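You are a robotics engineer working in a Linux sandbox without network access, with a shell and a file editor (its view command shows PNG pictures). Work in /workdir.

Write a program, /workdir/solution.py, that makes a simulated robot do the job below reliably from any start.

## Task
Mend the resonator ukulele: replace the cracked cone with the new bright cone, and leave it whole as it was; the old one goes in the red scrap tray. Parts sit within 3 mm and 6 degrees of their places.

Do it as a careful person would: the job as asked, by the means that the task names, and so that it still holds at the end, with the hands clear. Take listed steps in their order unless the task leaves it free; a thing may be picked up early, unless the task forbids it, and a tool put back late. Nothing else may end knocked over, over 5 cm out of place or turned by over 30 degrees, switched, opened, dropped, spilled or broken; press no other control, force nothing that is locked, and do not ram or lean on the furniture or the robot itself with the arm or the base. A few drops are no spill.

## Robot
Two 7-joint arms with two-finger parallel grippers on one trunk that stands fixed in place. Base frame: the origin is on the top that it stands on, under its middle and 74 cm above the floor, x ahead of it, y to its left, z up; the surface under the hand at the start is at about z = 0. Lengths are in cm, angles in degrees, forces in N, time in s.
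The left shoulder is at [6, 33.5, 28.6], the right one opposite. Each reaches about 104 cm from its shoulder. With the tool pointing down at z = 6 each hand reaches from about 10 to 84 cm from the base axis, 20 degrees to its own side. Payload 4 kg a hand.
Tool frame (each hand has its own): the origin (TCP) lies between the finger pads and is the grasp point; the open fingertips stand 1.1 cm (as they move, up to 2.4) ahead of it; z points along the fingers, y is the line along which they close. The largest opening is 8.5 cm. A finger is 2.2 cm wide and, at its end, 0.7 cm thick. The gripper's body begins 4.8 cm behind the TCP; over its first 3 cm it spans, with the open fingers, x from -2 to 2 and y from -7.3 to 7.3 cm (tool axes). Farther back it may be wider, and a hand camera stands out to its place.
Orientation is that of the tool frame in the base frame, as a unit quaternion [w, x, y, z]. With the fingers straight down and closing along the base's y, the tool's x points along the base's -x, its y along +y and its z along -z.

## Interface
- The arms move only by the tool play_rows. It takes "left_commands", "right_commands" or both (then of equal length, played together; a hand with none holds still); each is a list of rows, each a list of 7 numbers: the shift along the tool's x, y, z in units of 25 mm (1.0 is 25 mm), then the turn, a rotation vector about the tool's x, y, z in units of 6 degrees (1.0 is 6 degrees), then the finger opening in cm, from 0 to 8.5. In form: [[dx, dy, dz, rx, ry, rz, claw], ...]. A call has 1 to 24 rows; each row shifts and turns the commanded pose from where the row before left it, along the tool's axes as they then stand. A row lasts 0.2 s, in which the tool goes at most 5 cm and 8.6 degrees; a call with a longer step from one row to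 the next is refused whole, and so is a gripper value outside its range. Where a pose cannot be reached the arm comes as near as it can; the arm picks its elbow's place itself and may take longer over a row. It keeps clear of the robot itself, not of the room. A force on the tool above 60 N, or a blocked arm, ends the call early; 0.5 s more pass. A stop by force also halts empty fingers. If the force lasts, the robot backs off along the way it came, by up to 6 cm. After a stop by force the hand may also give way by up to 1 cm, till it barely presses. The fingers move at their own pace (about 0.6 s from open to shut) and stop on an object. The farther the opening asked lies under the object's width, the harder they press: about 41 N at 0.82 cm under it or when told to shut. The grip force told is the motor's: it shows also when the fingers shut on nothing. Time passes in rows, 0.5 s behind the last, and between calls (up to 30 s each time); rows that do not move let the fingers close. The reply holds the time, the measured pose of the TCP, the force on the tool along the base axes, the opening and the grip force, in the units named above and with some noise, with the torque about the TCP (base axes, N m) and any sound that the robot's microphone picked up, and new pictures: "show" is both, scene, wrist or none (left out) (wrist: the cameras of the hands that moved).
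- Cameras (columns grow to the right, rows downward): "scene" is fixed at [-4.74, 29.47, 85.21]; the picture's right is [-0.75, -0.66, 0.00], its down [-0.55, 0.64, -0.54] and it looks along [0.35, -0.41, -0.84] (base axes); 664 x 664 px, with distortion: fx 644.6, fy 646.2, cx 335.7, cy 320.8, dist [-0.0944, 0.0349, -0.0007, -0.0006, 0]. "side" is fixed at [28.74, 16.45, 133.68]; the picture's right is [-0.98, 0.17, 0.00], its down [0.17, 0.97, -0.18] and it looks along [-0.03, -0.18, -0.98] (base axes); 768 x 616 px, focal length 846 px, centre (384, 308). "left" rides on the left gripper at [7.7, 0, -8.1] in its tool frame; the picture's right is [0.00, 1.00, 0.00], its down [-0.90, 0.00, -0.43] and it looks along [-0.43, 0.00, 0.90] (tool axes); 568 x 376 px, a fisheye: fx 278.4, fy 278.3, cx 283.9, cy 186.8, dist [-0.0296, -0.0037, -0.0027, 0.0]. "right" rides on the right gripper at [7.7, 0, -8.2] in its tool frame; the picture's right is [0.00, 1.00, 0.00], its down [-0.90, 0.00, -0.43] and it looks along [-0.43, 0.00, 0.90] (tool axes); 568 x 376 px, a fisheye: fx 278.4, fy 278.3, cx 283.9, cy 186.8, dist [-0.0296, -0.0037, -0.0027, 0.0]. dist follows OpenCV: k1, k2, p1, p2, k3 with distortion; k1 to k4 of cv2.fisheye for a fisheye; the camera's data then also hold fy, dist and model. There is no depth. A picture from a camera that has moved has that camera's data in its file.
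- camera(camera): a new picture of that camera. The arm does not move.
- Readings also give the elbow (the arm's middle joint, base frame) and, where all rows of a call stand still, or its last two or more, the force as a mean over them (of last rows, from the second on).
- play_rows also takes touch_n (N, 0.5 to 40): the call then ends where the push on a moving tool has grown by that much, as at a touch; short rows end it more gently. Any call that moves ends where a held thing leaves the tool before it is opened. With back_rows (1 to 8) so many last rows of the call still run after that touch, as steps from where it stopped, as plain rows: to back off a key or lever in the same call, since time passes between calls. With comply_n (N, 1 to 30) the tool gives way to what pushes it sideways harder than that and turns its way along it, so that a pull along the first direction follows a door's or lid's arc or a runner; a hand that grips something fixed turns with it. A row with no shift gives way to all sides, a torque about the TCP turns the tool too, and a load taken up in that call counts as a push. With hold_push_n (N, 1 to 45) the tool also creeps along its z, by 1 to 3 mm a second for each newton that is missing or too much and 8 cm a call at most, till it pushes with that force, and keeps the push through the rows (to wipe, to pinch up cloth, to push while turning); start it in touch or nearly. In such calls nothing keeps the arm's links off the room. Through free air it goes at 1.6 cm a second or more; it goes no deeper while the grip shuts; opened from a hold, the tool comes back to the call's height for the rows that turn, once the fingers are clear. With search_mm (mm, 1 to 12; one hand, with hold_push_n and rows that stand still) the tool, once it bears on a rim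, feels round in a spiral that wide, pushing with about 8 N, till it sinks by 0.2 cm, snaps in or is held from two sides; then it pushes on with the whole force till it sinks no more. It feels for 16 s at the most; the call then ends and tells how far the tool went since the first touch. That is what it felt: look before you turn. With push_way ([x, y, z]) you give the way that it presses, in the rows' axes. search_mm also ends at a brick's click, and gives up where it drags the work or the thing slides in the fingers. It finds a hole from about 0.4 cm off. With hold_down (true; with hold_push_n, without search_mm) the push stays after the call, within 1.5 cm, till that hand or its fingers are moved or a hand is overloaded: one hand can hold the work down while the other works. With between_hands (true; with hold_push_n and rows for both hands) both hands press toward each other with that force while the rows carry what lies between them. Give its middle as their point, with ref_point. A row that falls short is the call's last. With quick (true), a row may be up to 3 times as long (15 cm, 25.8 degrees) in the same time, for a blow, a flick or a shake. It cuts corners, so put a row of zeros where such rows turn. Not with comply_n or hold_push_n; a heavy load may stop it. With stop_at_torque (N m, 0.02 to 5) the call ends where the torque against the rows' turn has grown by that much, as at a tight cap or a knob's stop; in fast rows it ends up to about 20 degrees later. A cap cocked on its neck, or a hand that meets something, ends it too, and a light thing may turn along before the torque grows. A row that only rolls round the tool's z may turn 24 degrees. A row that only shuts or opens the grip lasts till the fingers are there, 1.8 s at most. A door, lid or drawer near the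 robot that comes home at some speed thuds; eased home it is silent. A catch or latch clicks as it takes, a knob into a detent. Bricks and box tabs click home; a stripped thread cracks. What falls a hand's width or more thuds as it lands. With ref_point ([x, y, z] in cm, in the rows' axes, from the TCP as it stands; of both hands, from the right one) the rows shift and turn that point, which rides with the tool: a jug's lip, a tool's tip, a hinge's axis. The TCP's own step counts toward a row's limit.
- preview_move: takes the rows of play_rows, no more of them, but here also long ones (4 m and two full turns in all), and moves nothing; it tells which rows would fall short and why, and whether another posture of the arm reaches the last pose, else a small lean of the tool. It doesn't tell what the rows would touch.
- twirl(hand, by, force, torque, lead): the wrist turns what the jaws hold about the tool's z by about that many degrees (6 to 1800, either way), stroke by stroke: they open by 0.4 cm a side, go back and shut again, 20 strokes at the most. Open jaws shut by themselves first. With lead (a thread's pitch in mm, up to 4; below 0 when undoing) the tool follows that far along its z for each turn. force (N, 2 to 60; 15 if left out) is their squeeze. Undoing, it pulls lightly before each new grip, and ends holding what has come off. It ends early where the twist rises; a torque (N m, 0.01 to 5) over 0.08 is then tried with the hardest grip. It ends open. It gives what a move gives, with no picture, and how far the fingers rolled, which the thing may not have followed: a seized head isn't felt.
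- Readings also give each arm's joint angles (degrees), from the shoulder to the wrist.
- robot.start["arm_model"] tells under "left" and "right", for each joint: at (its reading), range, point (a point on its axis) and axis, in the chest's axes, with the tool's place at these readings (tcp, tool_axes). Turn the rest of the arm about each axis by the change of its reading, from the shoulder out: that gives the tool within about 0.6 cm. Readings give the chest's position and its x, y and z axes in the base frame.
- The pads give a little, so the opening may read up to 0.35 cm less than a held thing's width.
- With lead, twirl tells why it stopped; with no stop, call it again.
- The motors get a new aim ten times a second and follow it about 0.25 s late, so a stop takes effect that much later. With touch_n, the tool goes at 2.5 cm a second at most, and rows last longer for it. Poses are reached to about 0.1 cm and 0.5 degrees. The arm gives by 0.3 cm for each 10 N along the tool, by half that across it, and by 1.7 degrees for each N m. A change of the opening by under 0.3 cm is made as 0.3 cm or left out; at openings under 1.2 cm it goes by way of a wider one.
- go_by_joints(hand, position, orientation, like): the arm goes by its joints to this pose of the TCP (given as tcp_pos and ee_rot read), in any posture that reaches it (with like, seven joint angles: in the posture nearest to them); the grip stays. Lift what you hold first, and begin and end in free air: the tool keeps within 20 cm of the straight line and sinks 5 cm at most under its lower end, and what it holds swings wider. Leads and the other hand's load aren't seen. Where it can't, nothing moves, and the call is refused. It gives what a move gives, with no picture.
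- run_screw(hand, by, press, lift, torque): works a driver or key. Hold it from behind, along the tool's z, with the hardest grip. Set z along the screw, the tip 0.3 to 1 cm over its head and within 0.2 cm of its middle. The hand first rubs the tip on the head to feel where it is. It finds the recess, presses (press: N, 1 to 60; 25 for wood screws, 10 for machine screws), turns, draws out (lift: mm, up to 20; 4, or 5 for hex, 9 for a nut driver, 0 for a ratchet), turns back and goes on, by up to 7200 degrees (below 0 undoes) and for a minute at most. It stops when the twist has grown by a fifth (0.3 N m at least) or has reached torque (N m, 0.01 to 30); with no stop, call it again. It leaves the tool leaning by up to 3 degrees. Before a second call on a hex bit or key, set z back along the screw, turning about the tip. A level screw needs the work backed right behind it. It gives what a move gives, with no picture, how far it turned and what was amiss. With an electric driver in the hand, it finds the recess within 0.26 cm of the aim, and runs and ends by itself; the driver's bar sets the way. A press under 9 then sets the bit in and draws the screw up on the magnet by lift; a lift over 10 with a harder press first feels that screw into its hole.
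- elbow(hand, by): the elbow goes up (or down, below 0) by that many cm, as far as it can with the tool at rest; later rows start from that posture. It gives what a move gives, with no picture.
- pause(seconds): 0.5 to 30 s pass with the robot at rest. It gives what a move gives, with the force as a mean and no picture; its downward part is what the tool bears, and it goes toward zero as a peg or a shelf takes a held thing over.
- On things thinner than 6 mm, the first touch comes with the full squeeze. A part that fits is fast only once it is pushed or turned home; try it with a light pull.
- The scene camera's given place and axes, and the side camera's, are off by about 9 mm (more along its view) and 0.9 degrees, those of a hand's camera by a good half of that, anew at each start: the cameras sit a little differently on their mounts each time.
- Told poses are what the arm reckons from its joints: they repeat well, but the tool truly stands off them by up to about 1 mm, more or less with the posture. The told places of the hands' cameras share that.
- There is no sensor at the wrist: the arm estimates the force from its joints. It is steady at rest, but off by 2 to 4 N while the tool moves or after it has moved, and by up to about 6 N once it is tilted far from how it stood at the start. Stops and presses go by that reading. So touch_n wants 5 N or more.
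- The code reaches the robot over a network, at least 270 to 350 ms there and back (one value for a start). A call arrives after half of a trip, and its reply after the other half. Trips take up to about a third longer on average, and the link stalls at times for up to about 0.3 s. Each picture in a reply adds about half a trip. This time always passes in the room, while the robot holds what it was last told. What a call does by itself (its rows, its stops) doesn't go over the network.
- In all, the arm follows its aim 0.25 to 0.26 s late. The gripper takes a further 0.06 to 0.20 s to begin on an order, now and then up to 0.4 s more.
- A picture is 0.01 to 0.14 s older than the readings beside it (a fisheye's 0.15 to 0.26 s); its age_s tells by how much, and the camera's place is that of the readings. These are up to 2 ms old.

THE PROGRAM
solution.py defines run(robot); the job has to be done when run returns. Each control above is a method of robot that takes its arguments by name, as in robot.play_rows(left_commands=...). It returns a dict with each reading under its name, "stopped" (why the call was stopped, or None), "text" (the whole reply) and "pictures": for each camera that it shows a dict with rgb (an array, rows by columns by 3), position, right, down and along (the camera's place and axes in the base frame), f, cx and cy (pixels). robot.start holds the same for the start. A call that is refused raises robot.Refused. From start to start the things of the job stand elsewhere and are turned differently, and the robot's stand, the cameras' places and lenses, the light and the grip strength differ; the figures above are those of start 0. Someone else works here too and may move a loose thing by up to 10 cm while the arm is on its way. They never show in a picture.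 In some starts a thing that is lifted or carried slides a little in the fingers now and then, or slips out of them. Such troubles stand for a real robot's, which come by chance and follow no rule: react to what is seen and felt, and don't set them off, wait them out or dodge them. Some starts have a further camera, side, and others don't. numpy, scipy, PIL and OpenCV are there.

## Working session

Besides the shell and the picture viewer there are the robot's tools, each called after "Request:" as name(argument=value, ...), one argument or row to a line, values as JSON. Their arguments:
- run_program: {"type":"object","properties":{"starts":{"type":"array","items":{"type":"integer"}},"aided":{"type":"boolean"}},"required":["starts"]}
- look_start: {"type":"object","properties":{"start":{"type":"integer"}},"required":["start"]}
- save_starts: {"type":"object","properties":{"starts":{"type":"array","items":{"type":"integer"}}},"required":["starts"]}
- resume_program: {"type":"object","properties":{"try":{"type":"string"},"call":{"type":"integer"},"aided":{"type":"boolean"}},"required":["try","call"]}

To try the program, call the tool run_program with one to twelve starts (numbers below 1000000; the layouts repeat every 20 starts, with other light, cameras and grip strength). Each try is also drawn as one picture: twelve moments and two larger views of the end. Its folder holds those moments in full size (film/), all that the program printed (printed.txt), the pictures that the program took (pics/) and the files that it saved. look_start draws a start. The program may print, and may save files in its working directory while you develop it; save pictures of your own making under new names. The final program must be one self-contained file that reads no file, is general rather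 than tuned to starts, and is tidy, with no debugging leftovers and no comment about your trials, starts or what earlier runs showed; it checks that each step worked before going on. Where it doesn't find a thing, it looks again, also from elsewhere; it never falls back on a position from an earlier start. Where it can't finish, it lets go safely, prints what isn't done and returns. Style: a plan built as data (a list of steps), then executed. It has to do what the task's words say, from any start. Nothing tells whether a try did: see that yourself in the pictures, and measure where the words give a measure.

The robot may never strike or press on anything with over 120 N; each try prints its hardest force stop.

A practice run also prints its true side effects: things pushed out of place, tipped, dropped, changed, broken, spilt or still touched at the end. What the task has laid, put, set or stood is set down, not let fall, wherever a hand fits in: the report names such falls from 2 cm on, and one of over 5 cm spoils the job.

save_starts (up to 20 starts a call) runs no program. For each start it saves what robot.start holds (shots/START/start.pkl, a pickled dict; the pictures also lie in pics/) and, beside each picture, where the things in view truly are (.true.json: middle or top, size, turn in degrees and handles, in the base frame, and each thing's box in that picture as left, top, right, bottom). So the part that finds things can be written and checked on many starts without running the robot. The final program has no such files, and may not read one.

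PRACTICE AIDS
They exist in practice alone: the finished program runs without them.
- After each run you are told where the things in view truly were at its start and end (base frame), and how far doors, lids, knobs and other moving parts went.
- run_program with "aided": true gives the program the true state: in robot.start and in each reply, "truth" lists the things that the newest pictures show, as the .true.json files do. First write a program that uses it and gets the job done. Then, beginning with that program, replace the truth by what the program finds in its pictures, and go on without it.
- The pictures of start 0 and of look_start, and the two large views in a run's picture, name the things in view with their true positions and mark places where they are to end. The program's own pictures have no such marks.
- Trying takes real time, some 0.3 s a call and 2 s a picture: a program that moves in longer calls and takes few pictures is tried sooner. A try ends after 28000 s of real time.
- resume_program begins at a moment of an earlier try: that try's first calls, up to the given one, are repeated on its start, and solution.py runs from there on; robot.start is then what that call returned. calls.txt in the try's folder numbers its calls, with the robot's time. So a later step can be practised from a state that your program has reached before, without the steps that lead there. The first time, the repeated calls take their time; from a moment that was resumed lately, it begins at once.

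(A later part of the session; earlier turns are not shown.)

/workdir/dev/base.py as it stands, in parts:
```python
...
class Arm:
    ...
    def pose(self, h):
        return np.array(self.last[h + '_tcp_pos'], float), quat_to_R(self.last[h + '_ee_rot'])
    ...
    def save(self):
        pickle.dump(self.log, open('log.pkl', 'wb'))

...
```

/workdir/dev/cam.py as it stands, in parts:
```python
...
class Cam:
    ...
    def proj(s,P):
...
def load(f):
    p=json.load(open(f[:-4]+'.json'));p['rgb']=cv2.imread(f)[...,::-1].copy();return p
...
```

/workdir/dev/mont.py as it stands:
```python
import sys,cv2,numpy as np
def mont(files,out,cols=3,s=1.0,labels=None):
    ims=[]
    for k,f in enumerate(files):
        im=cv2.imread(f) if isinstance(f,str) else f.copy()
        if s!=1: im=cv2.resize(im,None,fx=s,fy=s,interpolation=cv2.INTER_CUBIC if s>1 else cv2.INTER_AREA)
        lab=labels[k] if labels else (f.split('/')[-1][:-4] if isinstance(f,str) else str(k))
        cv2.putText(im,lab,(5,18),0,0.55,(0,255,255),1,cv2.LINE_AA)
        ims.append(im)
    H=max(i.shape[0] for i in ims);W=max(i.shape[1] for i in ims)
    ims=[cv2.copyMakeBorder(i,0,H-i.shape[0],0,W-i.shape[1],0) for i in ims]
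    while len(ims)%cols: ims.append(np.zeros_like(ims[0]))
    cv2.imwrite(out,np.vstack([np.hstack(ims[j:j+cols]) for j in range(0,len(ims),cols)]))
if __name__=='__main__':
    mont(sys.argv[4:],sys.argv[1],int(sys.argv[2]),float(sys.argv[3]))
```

View /workdir/tmp/m0.png

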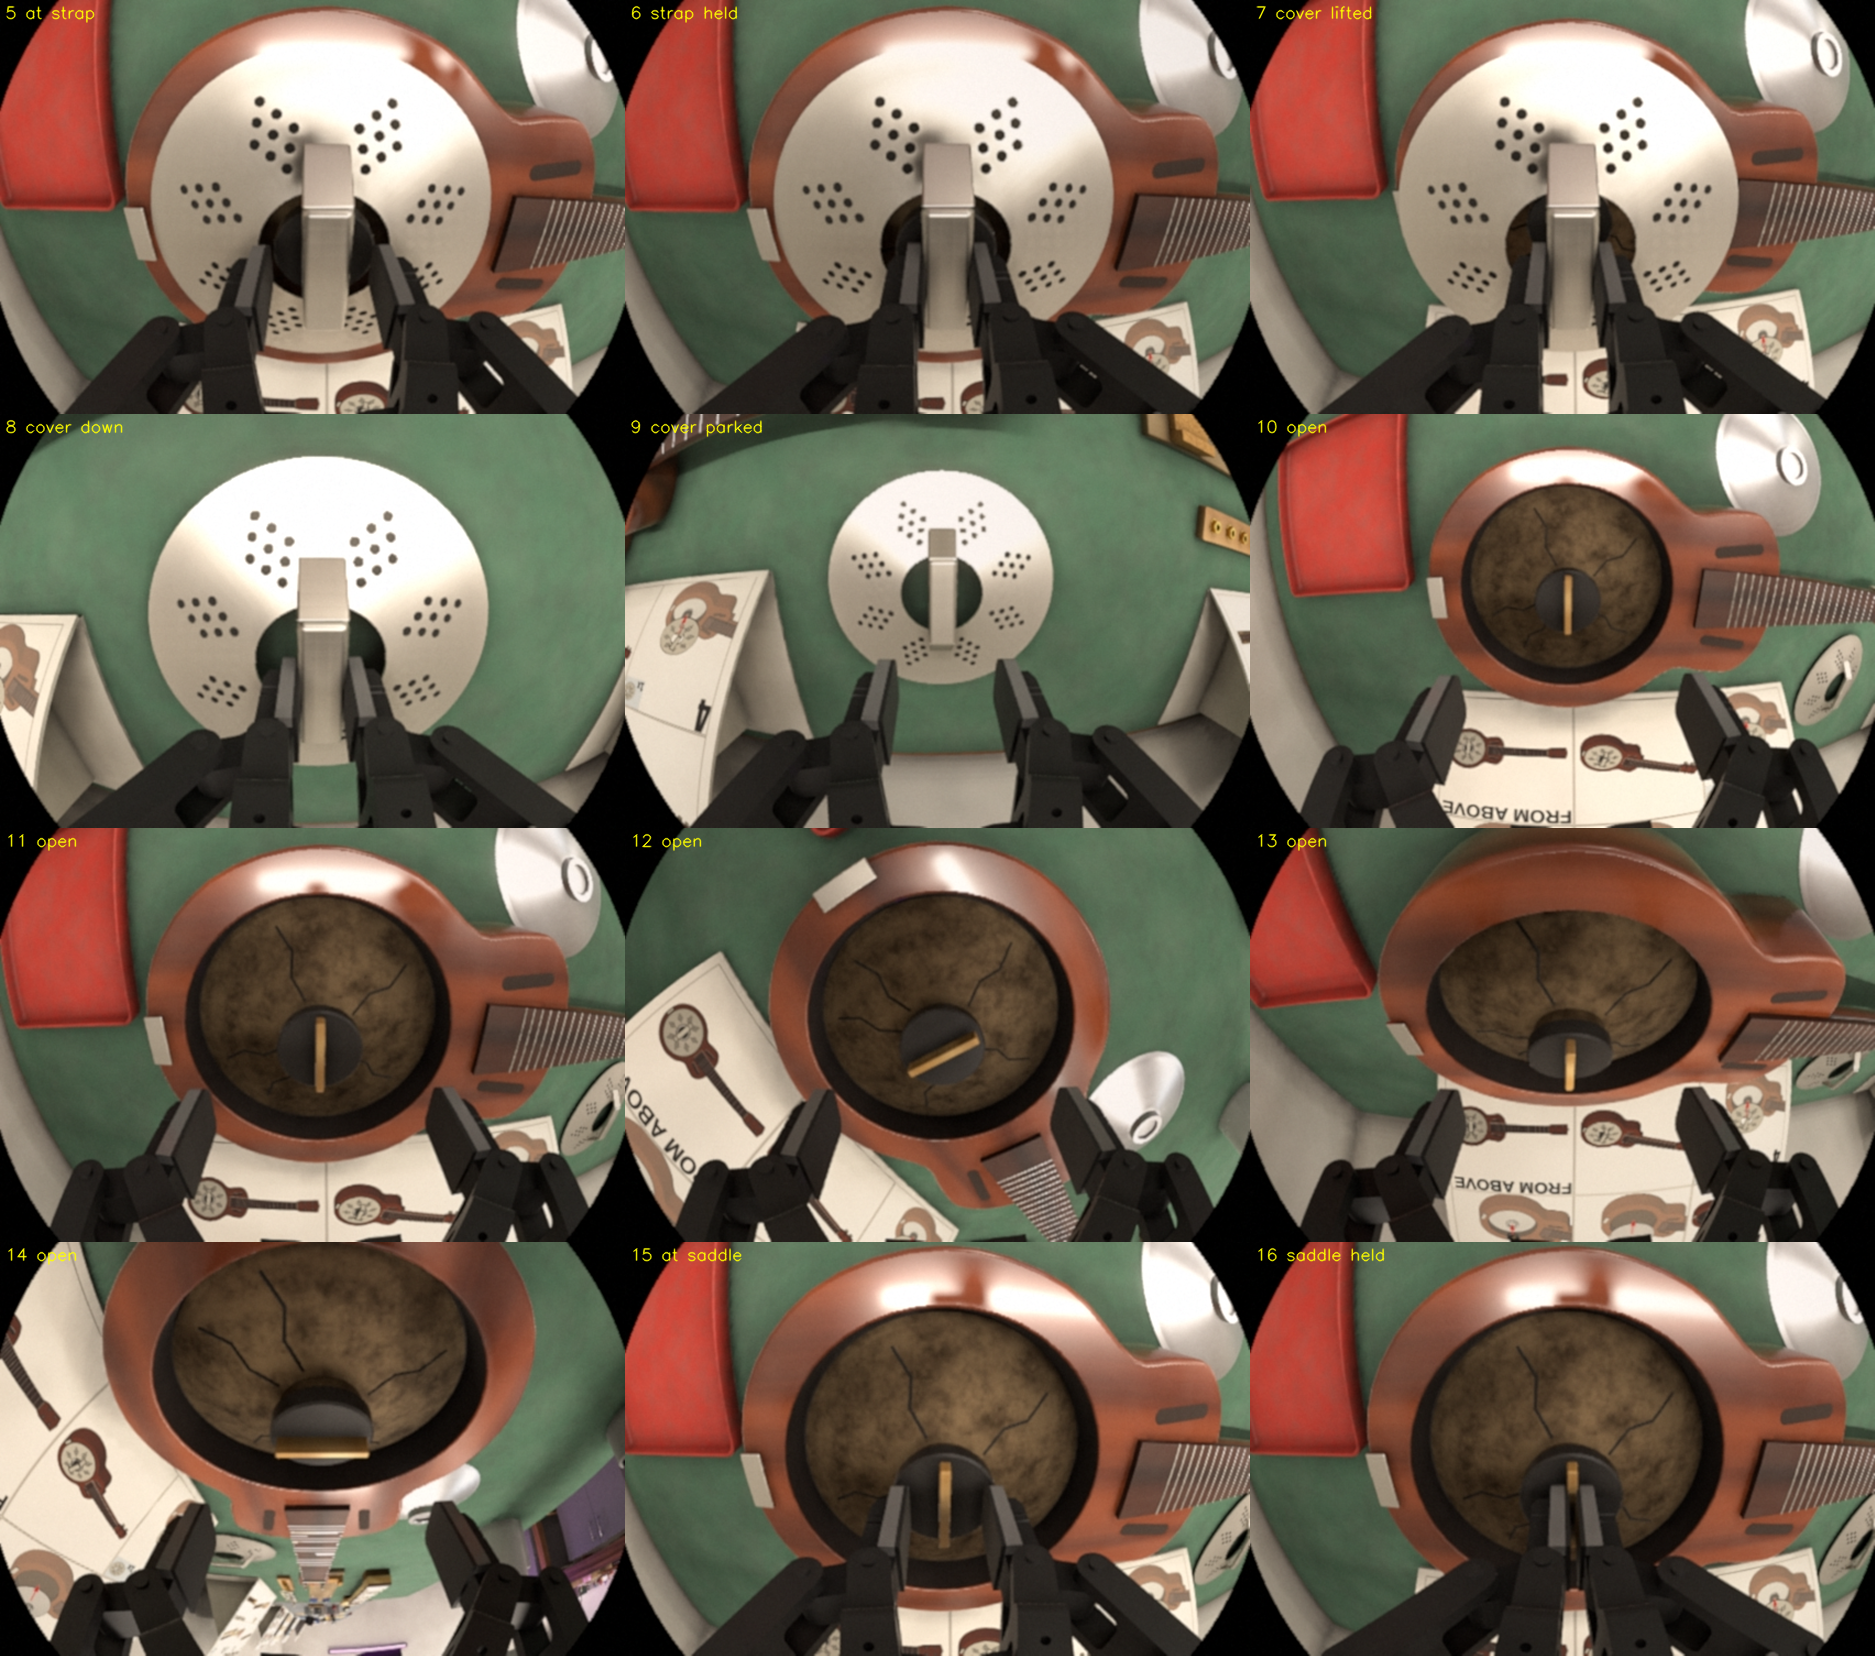

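View /workdir/tmp/m1.png

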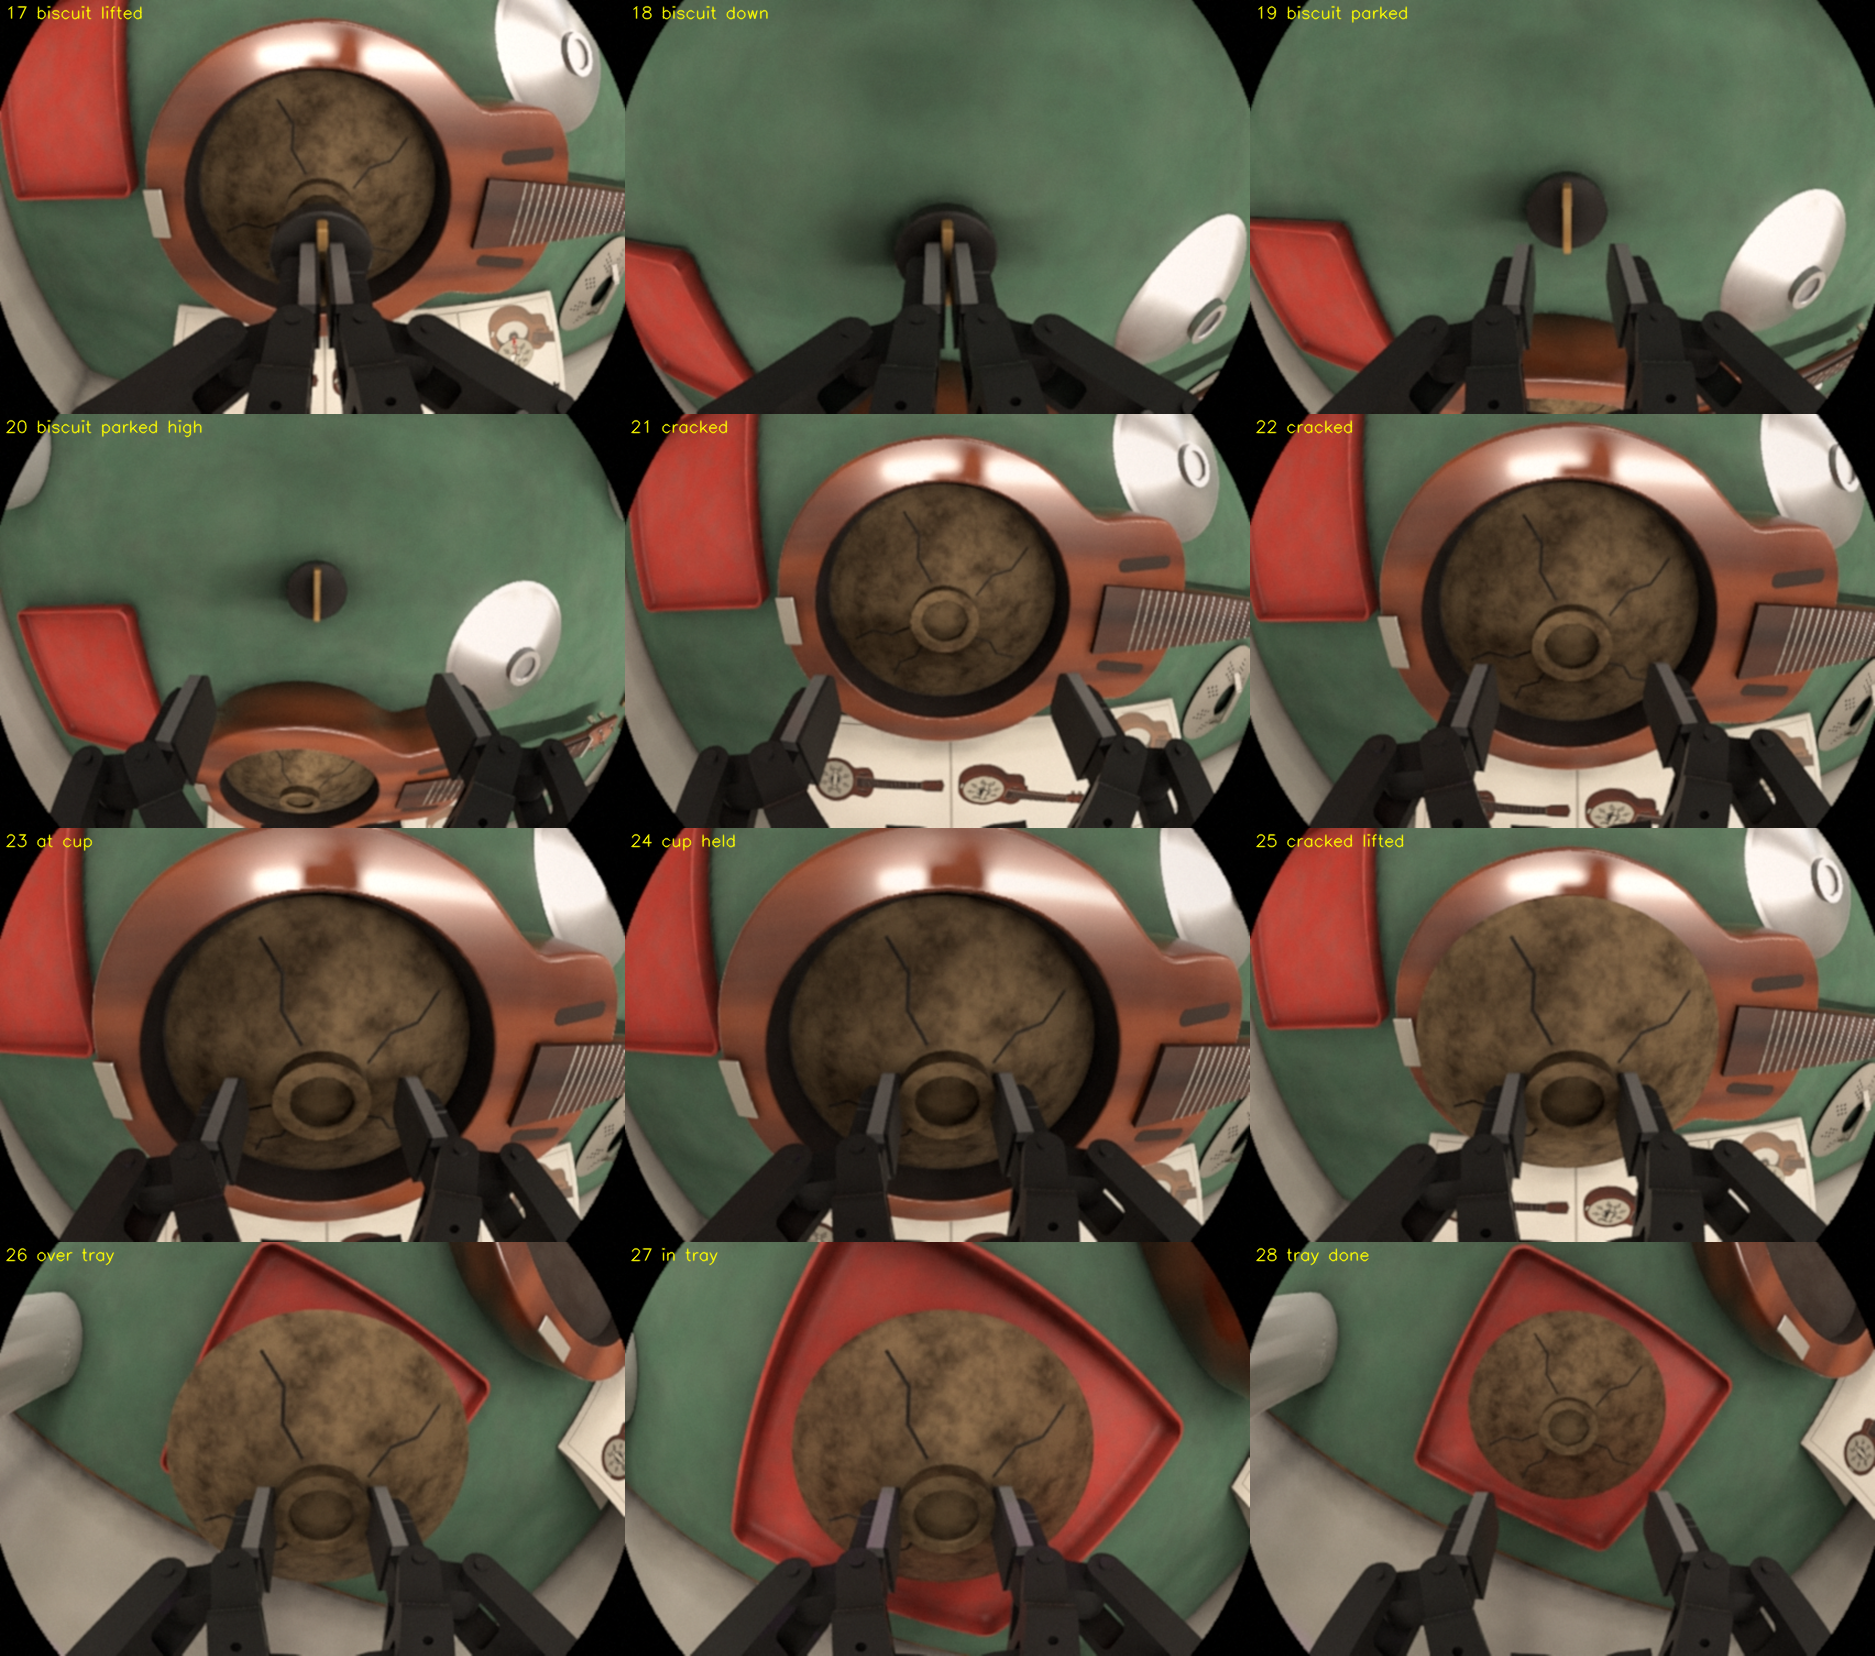

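```bash
cd /workdir; cat > tmp/geo.py <<'E'
import sys;sys.path.insert(0,'dev')
from cam import *
import pickle
from scipy.optimize import least_squares
from scipy import ndimage as ndi
from mont import mont
np.set_printoptions(precision=3,suppress=True,linewidth=150)
log=pickle.load(open('runs/003_start0/log.pkl','rb'))
L=[(t,r['pictures'][c]) for t,c,r in log if c=='left']
def dots(rgb):
    g=rgb.astype(np.float32).mean(2)
    bg=cv2.morphologyEx(g,cv2.MORPH_CLOSE,cv2.getStructuringElement(cv2.MORPH_ELLIPSE,(13,13)))
    d=(bg-g)/(bg+10)
    lab,n=ndi.label(d>0.35);out=[]
    for i,sl in enumerate(ndi.find_objects(lab)):
        m=lab[sl]==i+1
        if 4<=m.sum()<=100 and max(m.shape)<=12 and bg[sl][m].mean()>110:
            w=(d[sl]-0.3)*m;yy,xx=np.mgrid[sl]
            out.append([(xx*w).sum()/w.sum(),(yy*w).sum()/w.sum()])
    return np.array(out)
pics=[p for t,p in L[:5]];D=[dots(p['rgb']) for p in pics]
base=np.load('tmp/x.npy')[9:].reshape(9,3)
def model(base,pose):
    return np.vstack([base@Rot.from_euler('z',22.5+45*k+pose[2],degrees=True).as_matrix().T for k in range(8)])+[pose[0],pose[1],0]
def match(x,tol):
    M=model(x[9:36].reshape(9,3),x[6:9]);out=[]
    for p,d in zip(pics,D):
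        uv=Cam(p,x[:6]).proj(M);dd=np.linalg.norm(uv[:,None]-d[None],axis=2)
        j=dd.argmin(1);ok=dd.min(1)<tol;out.append((np.nonzero(ok)[0],d[j[ok]]))
    return out
def res(x,m,intr=False):
    M=model(x[9:36].reshape(9,3),x[6:9]);r=[]
    for p,(i,d) in zip(pics,m):
        c=Cam(p,x[:6])
        if intr: c.f=c.f*(1+x[36]);c.c=c.c+x[37:39];c.d=c.d+[x[39],0,0,0]
        r.append((c.proj(M[i])-d).ravel())
    return np.concatenate(r+[[x[9+13]*100]])
best=None
for dx in np.arange(-.9,1,.3):
  for dy in np.arange(-.9,1,.3):
    x=np.r_[dx,dy,0,0,0,0,39.8,-4.5,0,base.ravel()];n=sum(len(i) for i,_ in match(x,3))
    if best is None or n>best[0]: best=(n,x)
x=best[1]
for tol in [5,4,3,2,2]:
    m=match(x,tol);s=least_squares(res,x,args=(m,),loss='soft_l1',f_scale=0.5);x=s.x
if __name__=='__main__':
    print([len(i) for i,_ in m],np.sqrt((s.fun**2).mean()))
    print(x[:3],np.degrees(x[3:6]),x[6:9]);B=x[9:].reshape(9,3);print(np.c_[B,np.hypot(B[:,0],B[:,1]),np.degrees(np.arctan2(B[:,1],B[:,0]))])
    k=0
    for i,d in m:
        r=s.fun[k:k+2*len(i)].reshape(-1,2);k+=2*len(i);print(r.mean(0),r.std(0))
    s2=least_squares(res,np.r_[x,0,0,0,0],args=(m,True),loss='soft_l1',f_scale=0.5);print(np.sqrt((s2.fun**2).mean()),s2.x[:9],s2.x[36:],s2.x[9+14])
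    np.save('tmp/xl.npy',x)
    ims=[cv2.resize(L[k][1]['rgb'][y0:y0+150,x0:x0+200,::-1],None,fx=4,fy=4,interpolation=cv2.INTER_CUBIC) for k,x0,y0 in [(11,190,120),(12,190,120),(13,190,120),(14,190,100),(19,190,110),(23,190,170)]]
    ims=[(255*(i/255.)**0.6).astype(np.uint8) for i in ims]
    mont(ims,'tmp/a.png',2)
    mont([p['rgb'][...,::-1] for t,p in L[29:35]],'tmp/b.png',3,1.1)
E
python tmp/geo.py
```

```text
[72, 54, 50, 43, 72] 0.23628830636394701
[-0.439  0.245  0.502] [ 0.554  0.29  -0.167] [39.953 -4.56   0.271]
[[ 3.981 -0.002  6.998  3.981 -0.029]
 [ 4.664 -0.408  6.842  4.681 -4.997]
 [ 4.662  0.408  6.842  4.68   4.999]
 [ 5.308 -0.841  6.685  5.374 -9.003]
 [ 5.373 -0.     6.682  5.373 -0.   ]
 [ 5.308  0.84   6.681  5.374  8.989]
 [ 6.057 -0.423  6.53   6.071 -3.994]
 [ 6.057  0.425  6.521  6.072  4.011]
 [ 6.766  0.002  6.374  6.766  0.021]]
[-0.055 -0.393] [0.158 0.099]
[-0.11   0.164] [0.12  0.122]
[-0.131  0.002] [0.197 0.118]
[0.31  0.108] [0.196 0.136]
[0.064 0.159] [0.116 0.139]
0.22426443042958896 [-0.481  0.207  0.477  0.017  0.002 -0.004 39.954 -4.576  0.359] [ 0.004 -1.216 -2.397 -0.011] 6.6594336426333545
```

View /workdir/tmp/a.png

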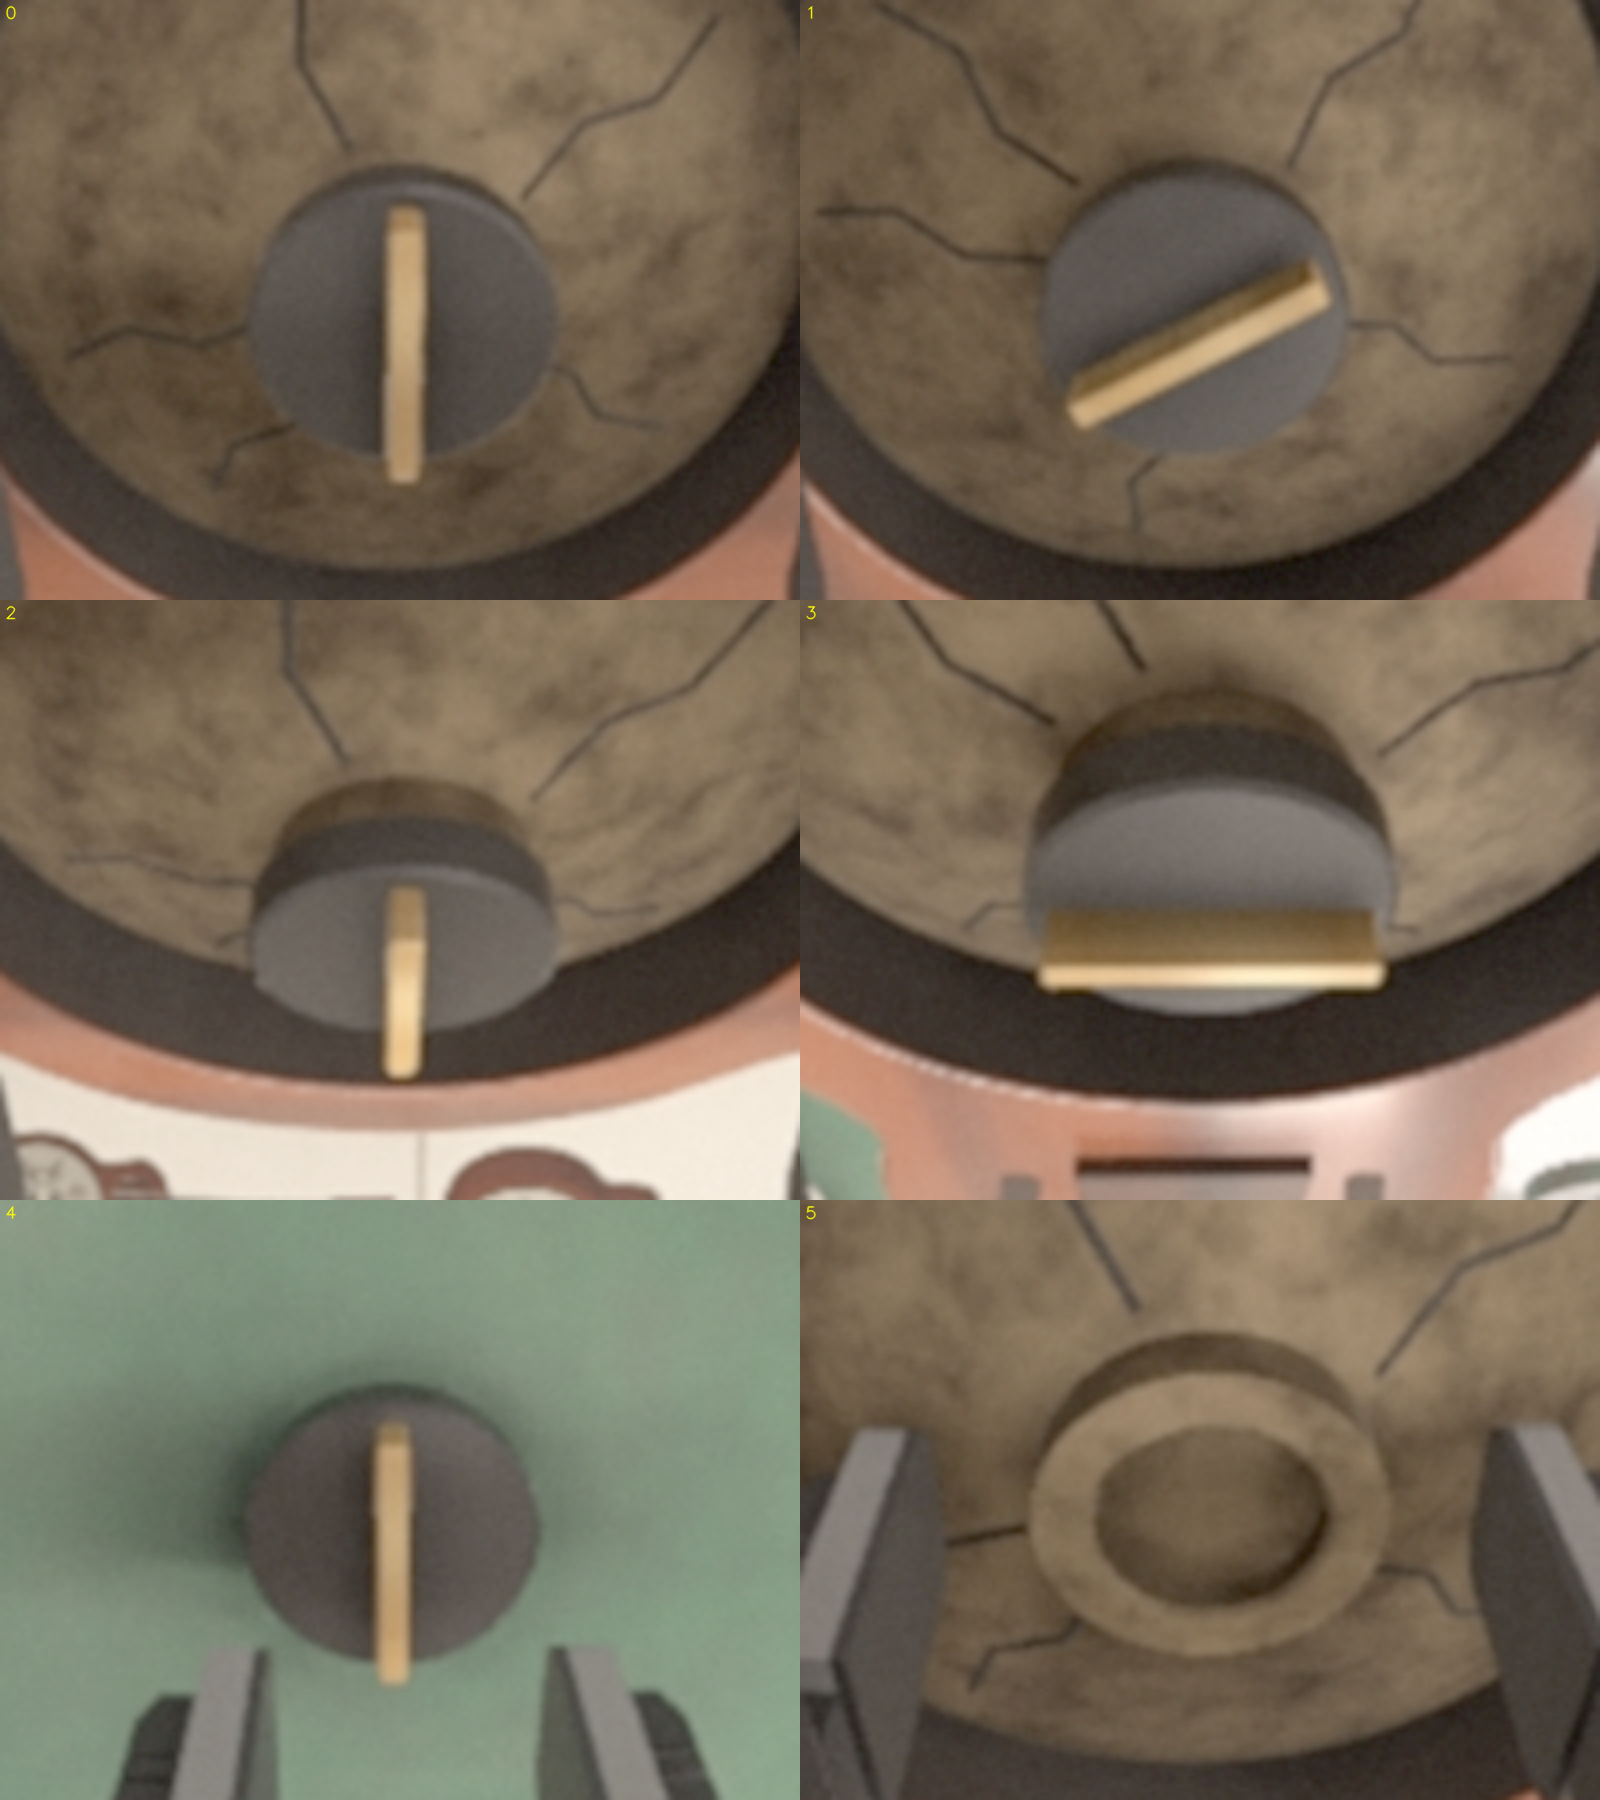

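View /workdir/tmp/b.png

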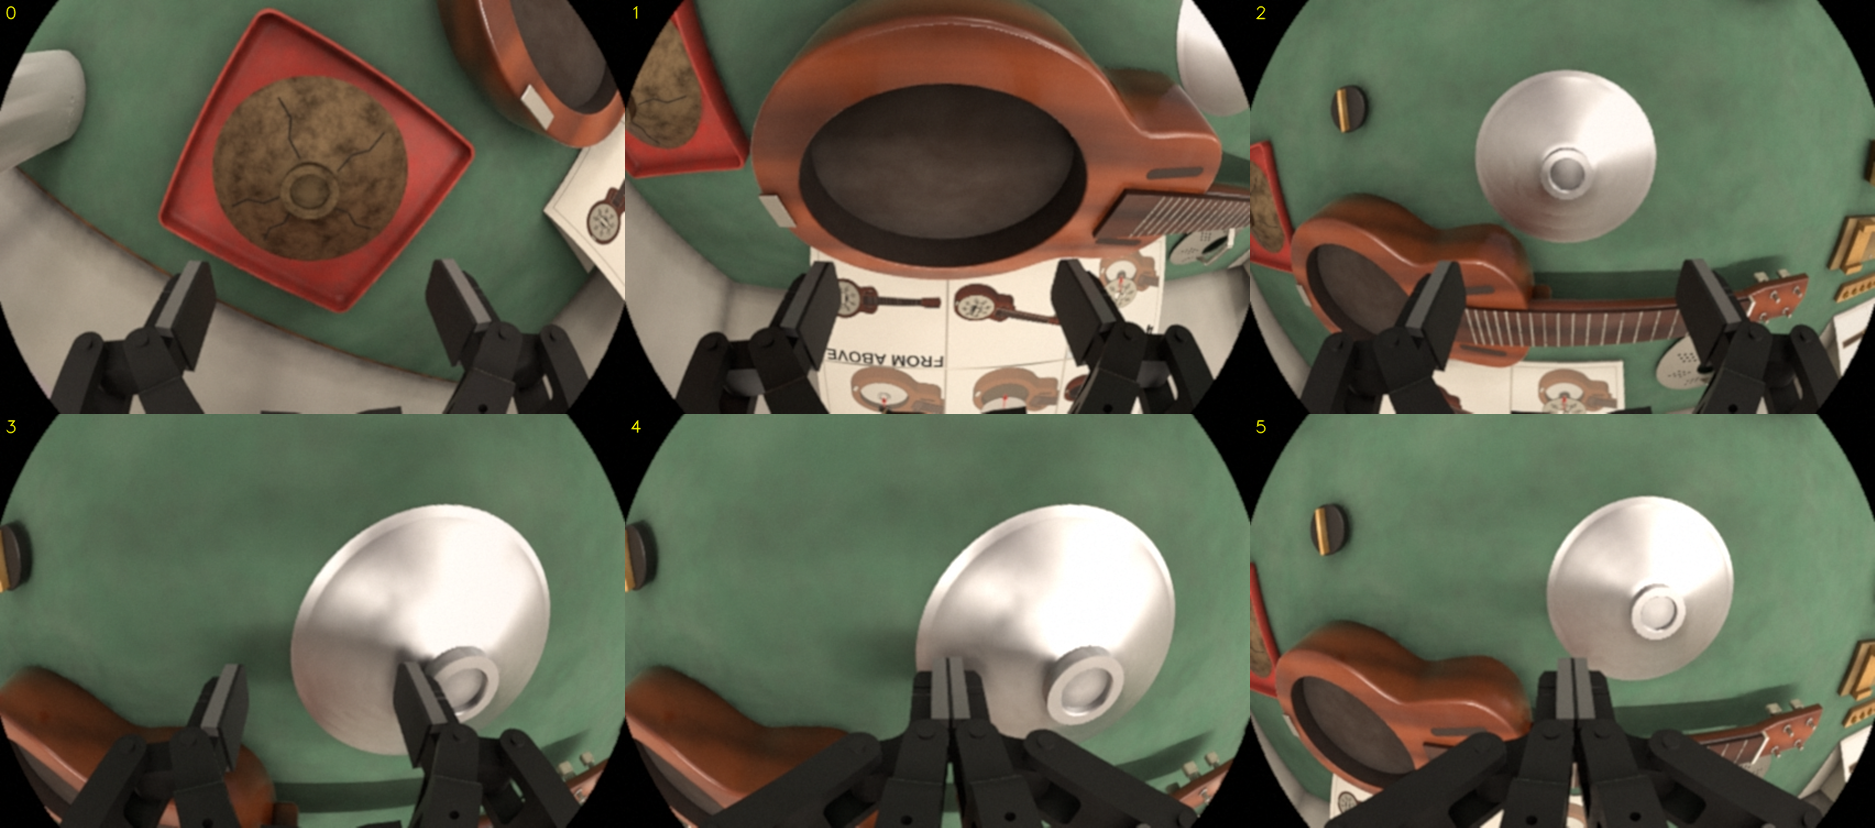

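```bash
cd /workdir; grep -E '^(move|jaws)' runs/003_start0/printed.txt | cut -c1-175 | sed -n '2,60p' | sed -e 's/ F .*None//' | awk 'NR<8 || (NR>38 && NR<52)'; python - <<'E'
import pickle
log=pickle.load(open('runs/003_start0/log.pkl','rb'))
L=[(t,r['pictures'][c]) for t,c,r in log if c=='left']
for t,p in L[27:32]: print(t,p['position'],p['age_s'])
E
sed -n '70,84p' runs/003_start0/calls.txt
```

```text
move [39.8 -4.5 18. ] -> 4.2 [39.74, -4.52, 17.98] [0.001, 0.0, 1.0, 0.002] [29.0, 37.1, -32.3, 84.6, 21.2, 64.5, 114.8] []
move [42.8  3.5 16. ] -> 6.8 [42.76, 3.52, 15.94] [-0.001, 0.343, 0.939, -0.004] [11.3, 38.0, -43.8, 93.3, 28.8, 60.4, 156.6] []
move [ 41.8 -11.5  16. ] -> 10.9 [41.86, -11.48, 16.0] [0.0, -0.502, 0.865, 0.003] [43.3, 43.8, -15.3, 70.5, 11.5, 67.4, 60.8] []
move [34.8 -4.5 15. ] -> 14.1 [34.82, -4.52, 14.97] [0.219, 0.003, 0.976, -0.001] [56.9, 28.1, -14.2, 109.7, 47.0, 43.2, 76.1] []
move [47.8 -4.5 22. ] -> 16.7 [47.78, -4.46, 21.97] [-0.131, 0.002, 0.991, 0.0] [24.1, 52.1, -35.2, 50.0, 15.6, 93.8, 129.9] []
move [39.8 -4.5 14. ] -> 18.8 [39.86, -4.45, 13.99] [-0.001, -0.003, 1.0, 0.001] [28.7, 40.2, -32.0, 87.7, 23.5, 59.0, 112.7] []
move [39.8 -4.5 10.4] -> 20.3 [39.83, -4.6, 10.35] [0.0, -0.003, 1.0, -0.003] [29.4, 43.0, -30.8, 90.3, 25.5, 53.7, 111.1] []
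move [ 31.3 -28.    6.5] -> 94.3 [31.26, -28.03, 6.42] [0.002, 0.501, 0.865, 0.001] [69.0, 61.0, 3.9, 50.7, -3.4, 68.4, 174.4] []
move [ 31.3 -28.    4. ] -> 96.3 [31.34, -27.88, 4.89] [0.002, 0.501, 0.865, 0.002] F [1.4, 1.7, -0.2] w 3.81 41.0 stopped in row 1 (left hand): the force on the tool changed 
jaws 6 -> 98.2 [31.33, -27.89, 4.88] [-0.002, 0.502, 0.865, 0.003] [67.8, 62.3, 1.0, 50.7, -0.8, 67.5, 173.3] []
move [ 31.3 -28.   14. ] -> 99.8 [31.27, -28.02, 13.97] [0.001, 0.497, 0.868, 0.002] [67.4, 57.1, -0.1, 44.9, 0.2, 78.1, 172.1] []
move [39.8 -4.5 16. ] -> 101.9 [31.49, -27.32, 14.1] [0.001, 0.486, 0.874, 0.002] [67.1, 55.9, 0.1, 47.2, 0.1, 76.9, 171.1] []
move [36.8 -4.5 12. ] -> 105.2 [36.7, -4.4, 11.87] [0.258, -0.003, 0.966, -0.005] [93.7, 35.5, 37.7, 114.1, 14.5, 22.9, 102.7] []
move [39.8 -4.5 16. ] -> 107.3 [39.8, -4.58, 15.87] [0.0, 0.001, 1.0, 0.003] [55.2, 34.6, 11.6, 87.2, -7.3, 59.2, 138.2] []
move [27.3 16.5 16. ] -> 110.0 [27.35, 16.53, 16.07] [0.001, 0.0, 1.0, 0.0] [48.9, 7.7, 12.8, 130.2, -2.5, 42.3, 145.7] []
move [27.3 16.5  8. ] -> 111.9 [27.25, 16.47, 7.93] [-0.001, 0.0, 1.0, 0.002] [46.7, 20.8, 11.2, 136.9, -9.7, 23.2, 152.8] []
move [27.3 16.5  4.5] -> 113.3 [27.35, 16.47, 4.57] [-0.002, 0.001, 1.0, -0.004] [40.4, 27.1, 4.4, 138.7, -9.8, 14.3, 153.2] []
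jaws 0 -> 115.5 [27.33, 16.49, 4.58] [-0.002, 0.001, 1.0, -0.004] [40.3, 27.1, 4.4, 138.8, -10.0, 14.3, 153.3] []
move [27.3 16.5 13. ] -> 117.8 [27.3, 16.53, 13.07] [0.0, 0.0, 1.0, 0.001] [45.3, 12.0, 9.0, 132.9, -3.0, 35.3, 145.9] []
move [39.8 -4.5 13. ] -> 121.0 [39.85, -4.52, 12.94] [-0.001, -0.001, 1.0, 0.003] [53.0, 36.8, 8.1, 89.2, -5.7, 54.8, 136.8] []
in tray [ 27.48 -21.27  13.02] 0.206
tray done [ 27.38 -21.43  22.16] 0.192
well [ 27.45 -20.8   22.2 ] 0.208
well [26.08 -4.47 15.08] 0.199
bright [19.67 16.47 24.24] 0.203
70 98.2 s play_rows
71 99.8 s play_rows
72 100.2 s camera
73 101.9 s play_rows
74 102.2 s camera
75 105.2 s play_rows
76 105.5 s camera
77 107.3 s play_rows
78 110.0 s play_rows
79 110.3 s camera
80 111.9 s play_rows
81 113.3 s play_rows
82 113.7 s camera
83 115.5 s play_rows
84 115.8 s camera
```

```bash
cd /workdir; cat > tmp/geo2.py <<'E'
exec(open('tmp/geo.py').read().split("if __name__")[0])
fix=x[:6]
def cam(k): return Cam(L[k][1],fix)
def edges(c,P,Pout,half):
    uv=c.proj(P);n=c.proj(Pout)-uv
    t=np.gradient(uv,axis=0);t/=np.linalg.norm(t,axis=1,keepdims=True);nn=np.c_[-t[:,1],t[:,0]];nn*=np.sign((nn*n).sum(1))[:,None]
    s=np.arange(-half,half+.01,.25)
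    q=(uv[:,None]+nn[:,None]*s[None,:,None]).astype(np.float32)
    im=cv2.GaussianBlur(c.rgb.astype(np.float32),(0,0),0.7)
    im=(im/255)**GAM
    pr=cv2.remap(im,q[...,0],q[...,1],cv2.INTER_CUBIC)
    g=np.linalg.norm(pr[:,4:]-pr[:,:-4],axis=2);j=g.argmax(1);ok=(j>0)&(j<g.shape[1]-1)
    return uv+nn*s[j+2][:,None],nn,ok&(uv[:,1]>5)&(uv[:,1]<300)
def circ(p,a): return np.c_[p[0]+p[2]*np.cos(a),p[1]+p[2]*np.sin(a),np.full_like(a,p[3])]
def fit(ks,p,fixz=None,name='',arc=(0,360),halfs=(5,3,2.5,2.5)):
    p=np.array(p,float);a=np.radians(np.linspace(*arc,120))
    for half in halfs:
        E=[(cam(k),)+edges(cam(k),circ(p,a),circ(p+[0,0,.1,0],a),half) for k in ks]
        def r(p): return np.concatenate([((c.proj(circ(p,a))-e)*n).sum(1)[ok] for c,e,n,ok in E]+[[0 if fixz is None else 100*(p[3]-fixz)]])
        s=least_squares(r,p,loss='cauchy',f_scale=0.4);p=s.x
    print(name,p,np.median(abs(s.fun)),len(s.fun));return p
for GAM in (1,2.2):
    C=[39.93,-4.58]
    fit([0,1,2,3,4],C+[8.6,6.1],name='cover rim')
    fit([0,1,2,3,4],C+[2.85,7.25],name='cover hole')
    fit([10,11,12,13,14,30],C+[7.75,6],name='well rim')
    fit([10,11,12,21,22],C+[7.55,3.5],name='cone in well',arc=(-120,120))
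    fit([10,11,12,13,14],C+[2.2,7.2],name='biscuit top')
    fit([21,22,23],C+[1.9,6.5],name='cup outer')
    fit([21,22,23],C+[1.25,6.5],name='cup inner')
    fit([21,22,23],C+[1.25,6.5],6.5,name='cup inner')
    fit([31],[27.4,16.45,7.55,0.05],0.05,name='bright rim')
    fit([32,34],[28.0,22.55,7.55,0.05],name='bright rim')
    fit([32,34],[28.0,22.55,1.9,3.1],name='bright cup')
    fit([32,34],[28.0,22.55,1.25,3.1],name='bright cup in')
    fit([10,11,12],C+[10.3,5.9],name='body',arc=(-200,20))
    fit([19,20],[21.1,-3.1,2.2,1.1],1.1,name='biscuit')
E
python tmp/geo2.py; python - <<'E'
exec(open('tmp/geo.py').read().split("if __name__")[0])
fix=x[:6]
def tri(obs):
    A=np.zeros((3,3));b=np.zeros(3)
    for k,uv in obs:
        c=Cam(L[k][1],fix);d=c.ray(uv);M=np.eye(3)-np.outer(d,d);A+=M;b+=M@c.p
    return np.linalg.solve(A,b)
f=lambda u,v,x0,y0:[(u+.5)/4-.5+x0,(v+.5)/4-.5+y0]
c=Cam(L[14][1],fix)
print('saddle base',c.onz([f(1050-800,910-600,190,100),f(1372-800,910-600,190,100)],7.3),c.onz([f(1050-800,910-600,190,100),f(1372-800,910-600,190,100)],7.1))
print('saddle top',c.onz([f(1040-800,975-600,190,100),f(1385-800,972-600,190,100)],8.3))
for name,v in [('cup foot',688),('disc foot',728),('disc top',790)]:
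    d=c.ray(f(1213-800,v-600,190,100))
    for r in (1.9,2.2):
        t=((-4.58-r)-c.p[1])/d[1];print(name,r,c.p+d*t)
c=Cam(L[23][1],fix)
for name,v in [('cup foot',1331),('cup top',1372)]:
    d=c.ray(f(1213-800,v-1200,190,170));t=((39.93-1.9)-c.p[0])/d[0];print(name,c.p+d*t)
for k in (6,16,24,33,23,21):
    c=Cam(L[k][1],fix);print(k,L[k][0],c.p)
E
```

```text
cover rim [39.953 -4.558  8.575  6.102] 0.2505446609354456 571
cover hole [39.946 -4.564  2.837  7.226] 0.2535433956489497 515
well rim [39.869 -4.612  7.622  5.957] 0.26686123557255614 684
cone in well [39.916 -4.602  7.537  3.503] 0.4626130094912648 575
biscuit top [39.727 -4.635  2.184  7.438] 0.6219058158087807 453
cup outer [39.871 -4.513  1.901  6.398] 0.26309567655136423 354
cup inner [39.816 -4.507  1.266  6.347] 0.47146152072523306 361
cup inner [39.812 -4.506  1.265  6.353] 0.45403505291531276 361
bright rim [27.402 16.443  7.545  0.05 ] 0.20674731774292845 121
bright rim [27.964 22.57   7.568 -0.093] 0.20795535983279428 214
bright cup [27.946 22.556  1.899  2.978] 0.2294038952508895 213
bright cup in [27.83  22.498  1.281  3.073] 0.2791662325367634 219
body [39.81  -4.884  9.839  6.265] 0.5945531350504716 296
biscuit [21.057 -3.139  2.261  1.099] 0.4442483286328974 227
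cover rim [39.953 -4.558  8.547  6.089] 0.2503012672276304 573
cover hole [39.95  -4.566  2.893  7.23 ] 0.2474874420355585 522
well rim [39.865 -4.602  7.654  5.989] 0.25816654955311163 686
cone in well [39.923 -4.608  7.481  3.502] 0.46709051233263865 558
biscuit top [39.757 -4.637  2.177  7.413] 0.5256540825217789 443
cup outer [39.892 -4.509  1.891  6.374] 0.2517394945931821 358
cup inner [39.78  -4.491  1.275  6.449] 0.4842156103056183 359
cup inner [39.75  -4.498  1.272  6.499] 0.4859859181952093 361
bright rim [27.407 16.438  7.517  0.05 ] 0.23063267411166527 121
bright rim [27.951 22.557  7.533 -0.066] 0.19663935580718217 215
bright cup [27.947 22.568  1.886  2.961] 0.23711250499142064 221
bright cup in [27.839 22.511  1.292  3.073] 0.30225701006082595 221
body [39.906 -4.847  9.894  6.149] 0.5873931100858358 300
biscuit [21.059 -3.15   2.286  1.099] 0.4997339227791192 223
saddle base [[41.769 -4.412  7.3  ]
 [38.034 -4.444  7.3  ]] [[41.807 -4.145  7.1  ]
 [37.975 -4.178  7.1  ]]
saddle top [[41.798 -4.561  8.3  ]
 [38.018 -4.646  8.3  ]]
cup foot 1.9 [39.917 -6.48   5.785]
cup foot 2.2 [39.932 -6.78   6.121]
disc foot 1.9 [39.93  -6.48   6.427]
disc foot 2.2 [39.944 -6.78   6.74 ]
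disc top 1.9 [39.947 -6.48   7.332]
disc top 2.2 [39.96  -6.78   7.612]
cup foot [38.03  -4.484  5.453]
cup top [38.03  -4.516  6.29 ]
6 strap held [32.606 -4.933 18.226]
16 saddle held [32.597 -4.918 17.801]
24 cup held [32.54  -5.015 15.632]
33 cup held [20.135 16.077 12.385]
23 at cup [32.547 -4.958 15.592]
21 cracked [32.605 -5.    21.821]
```

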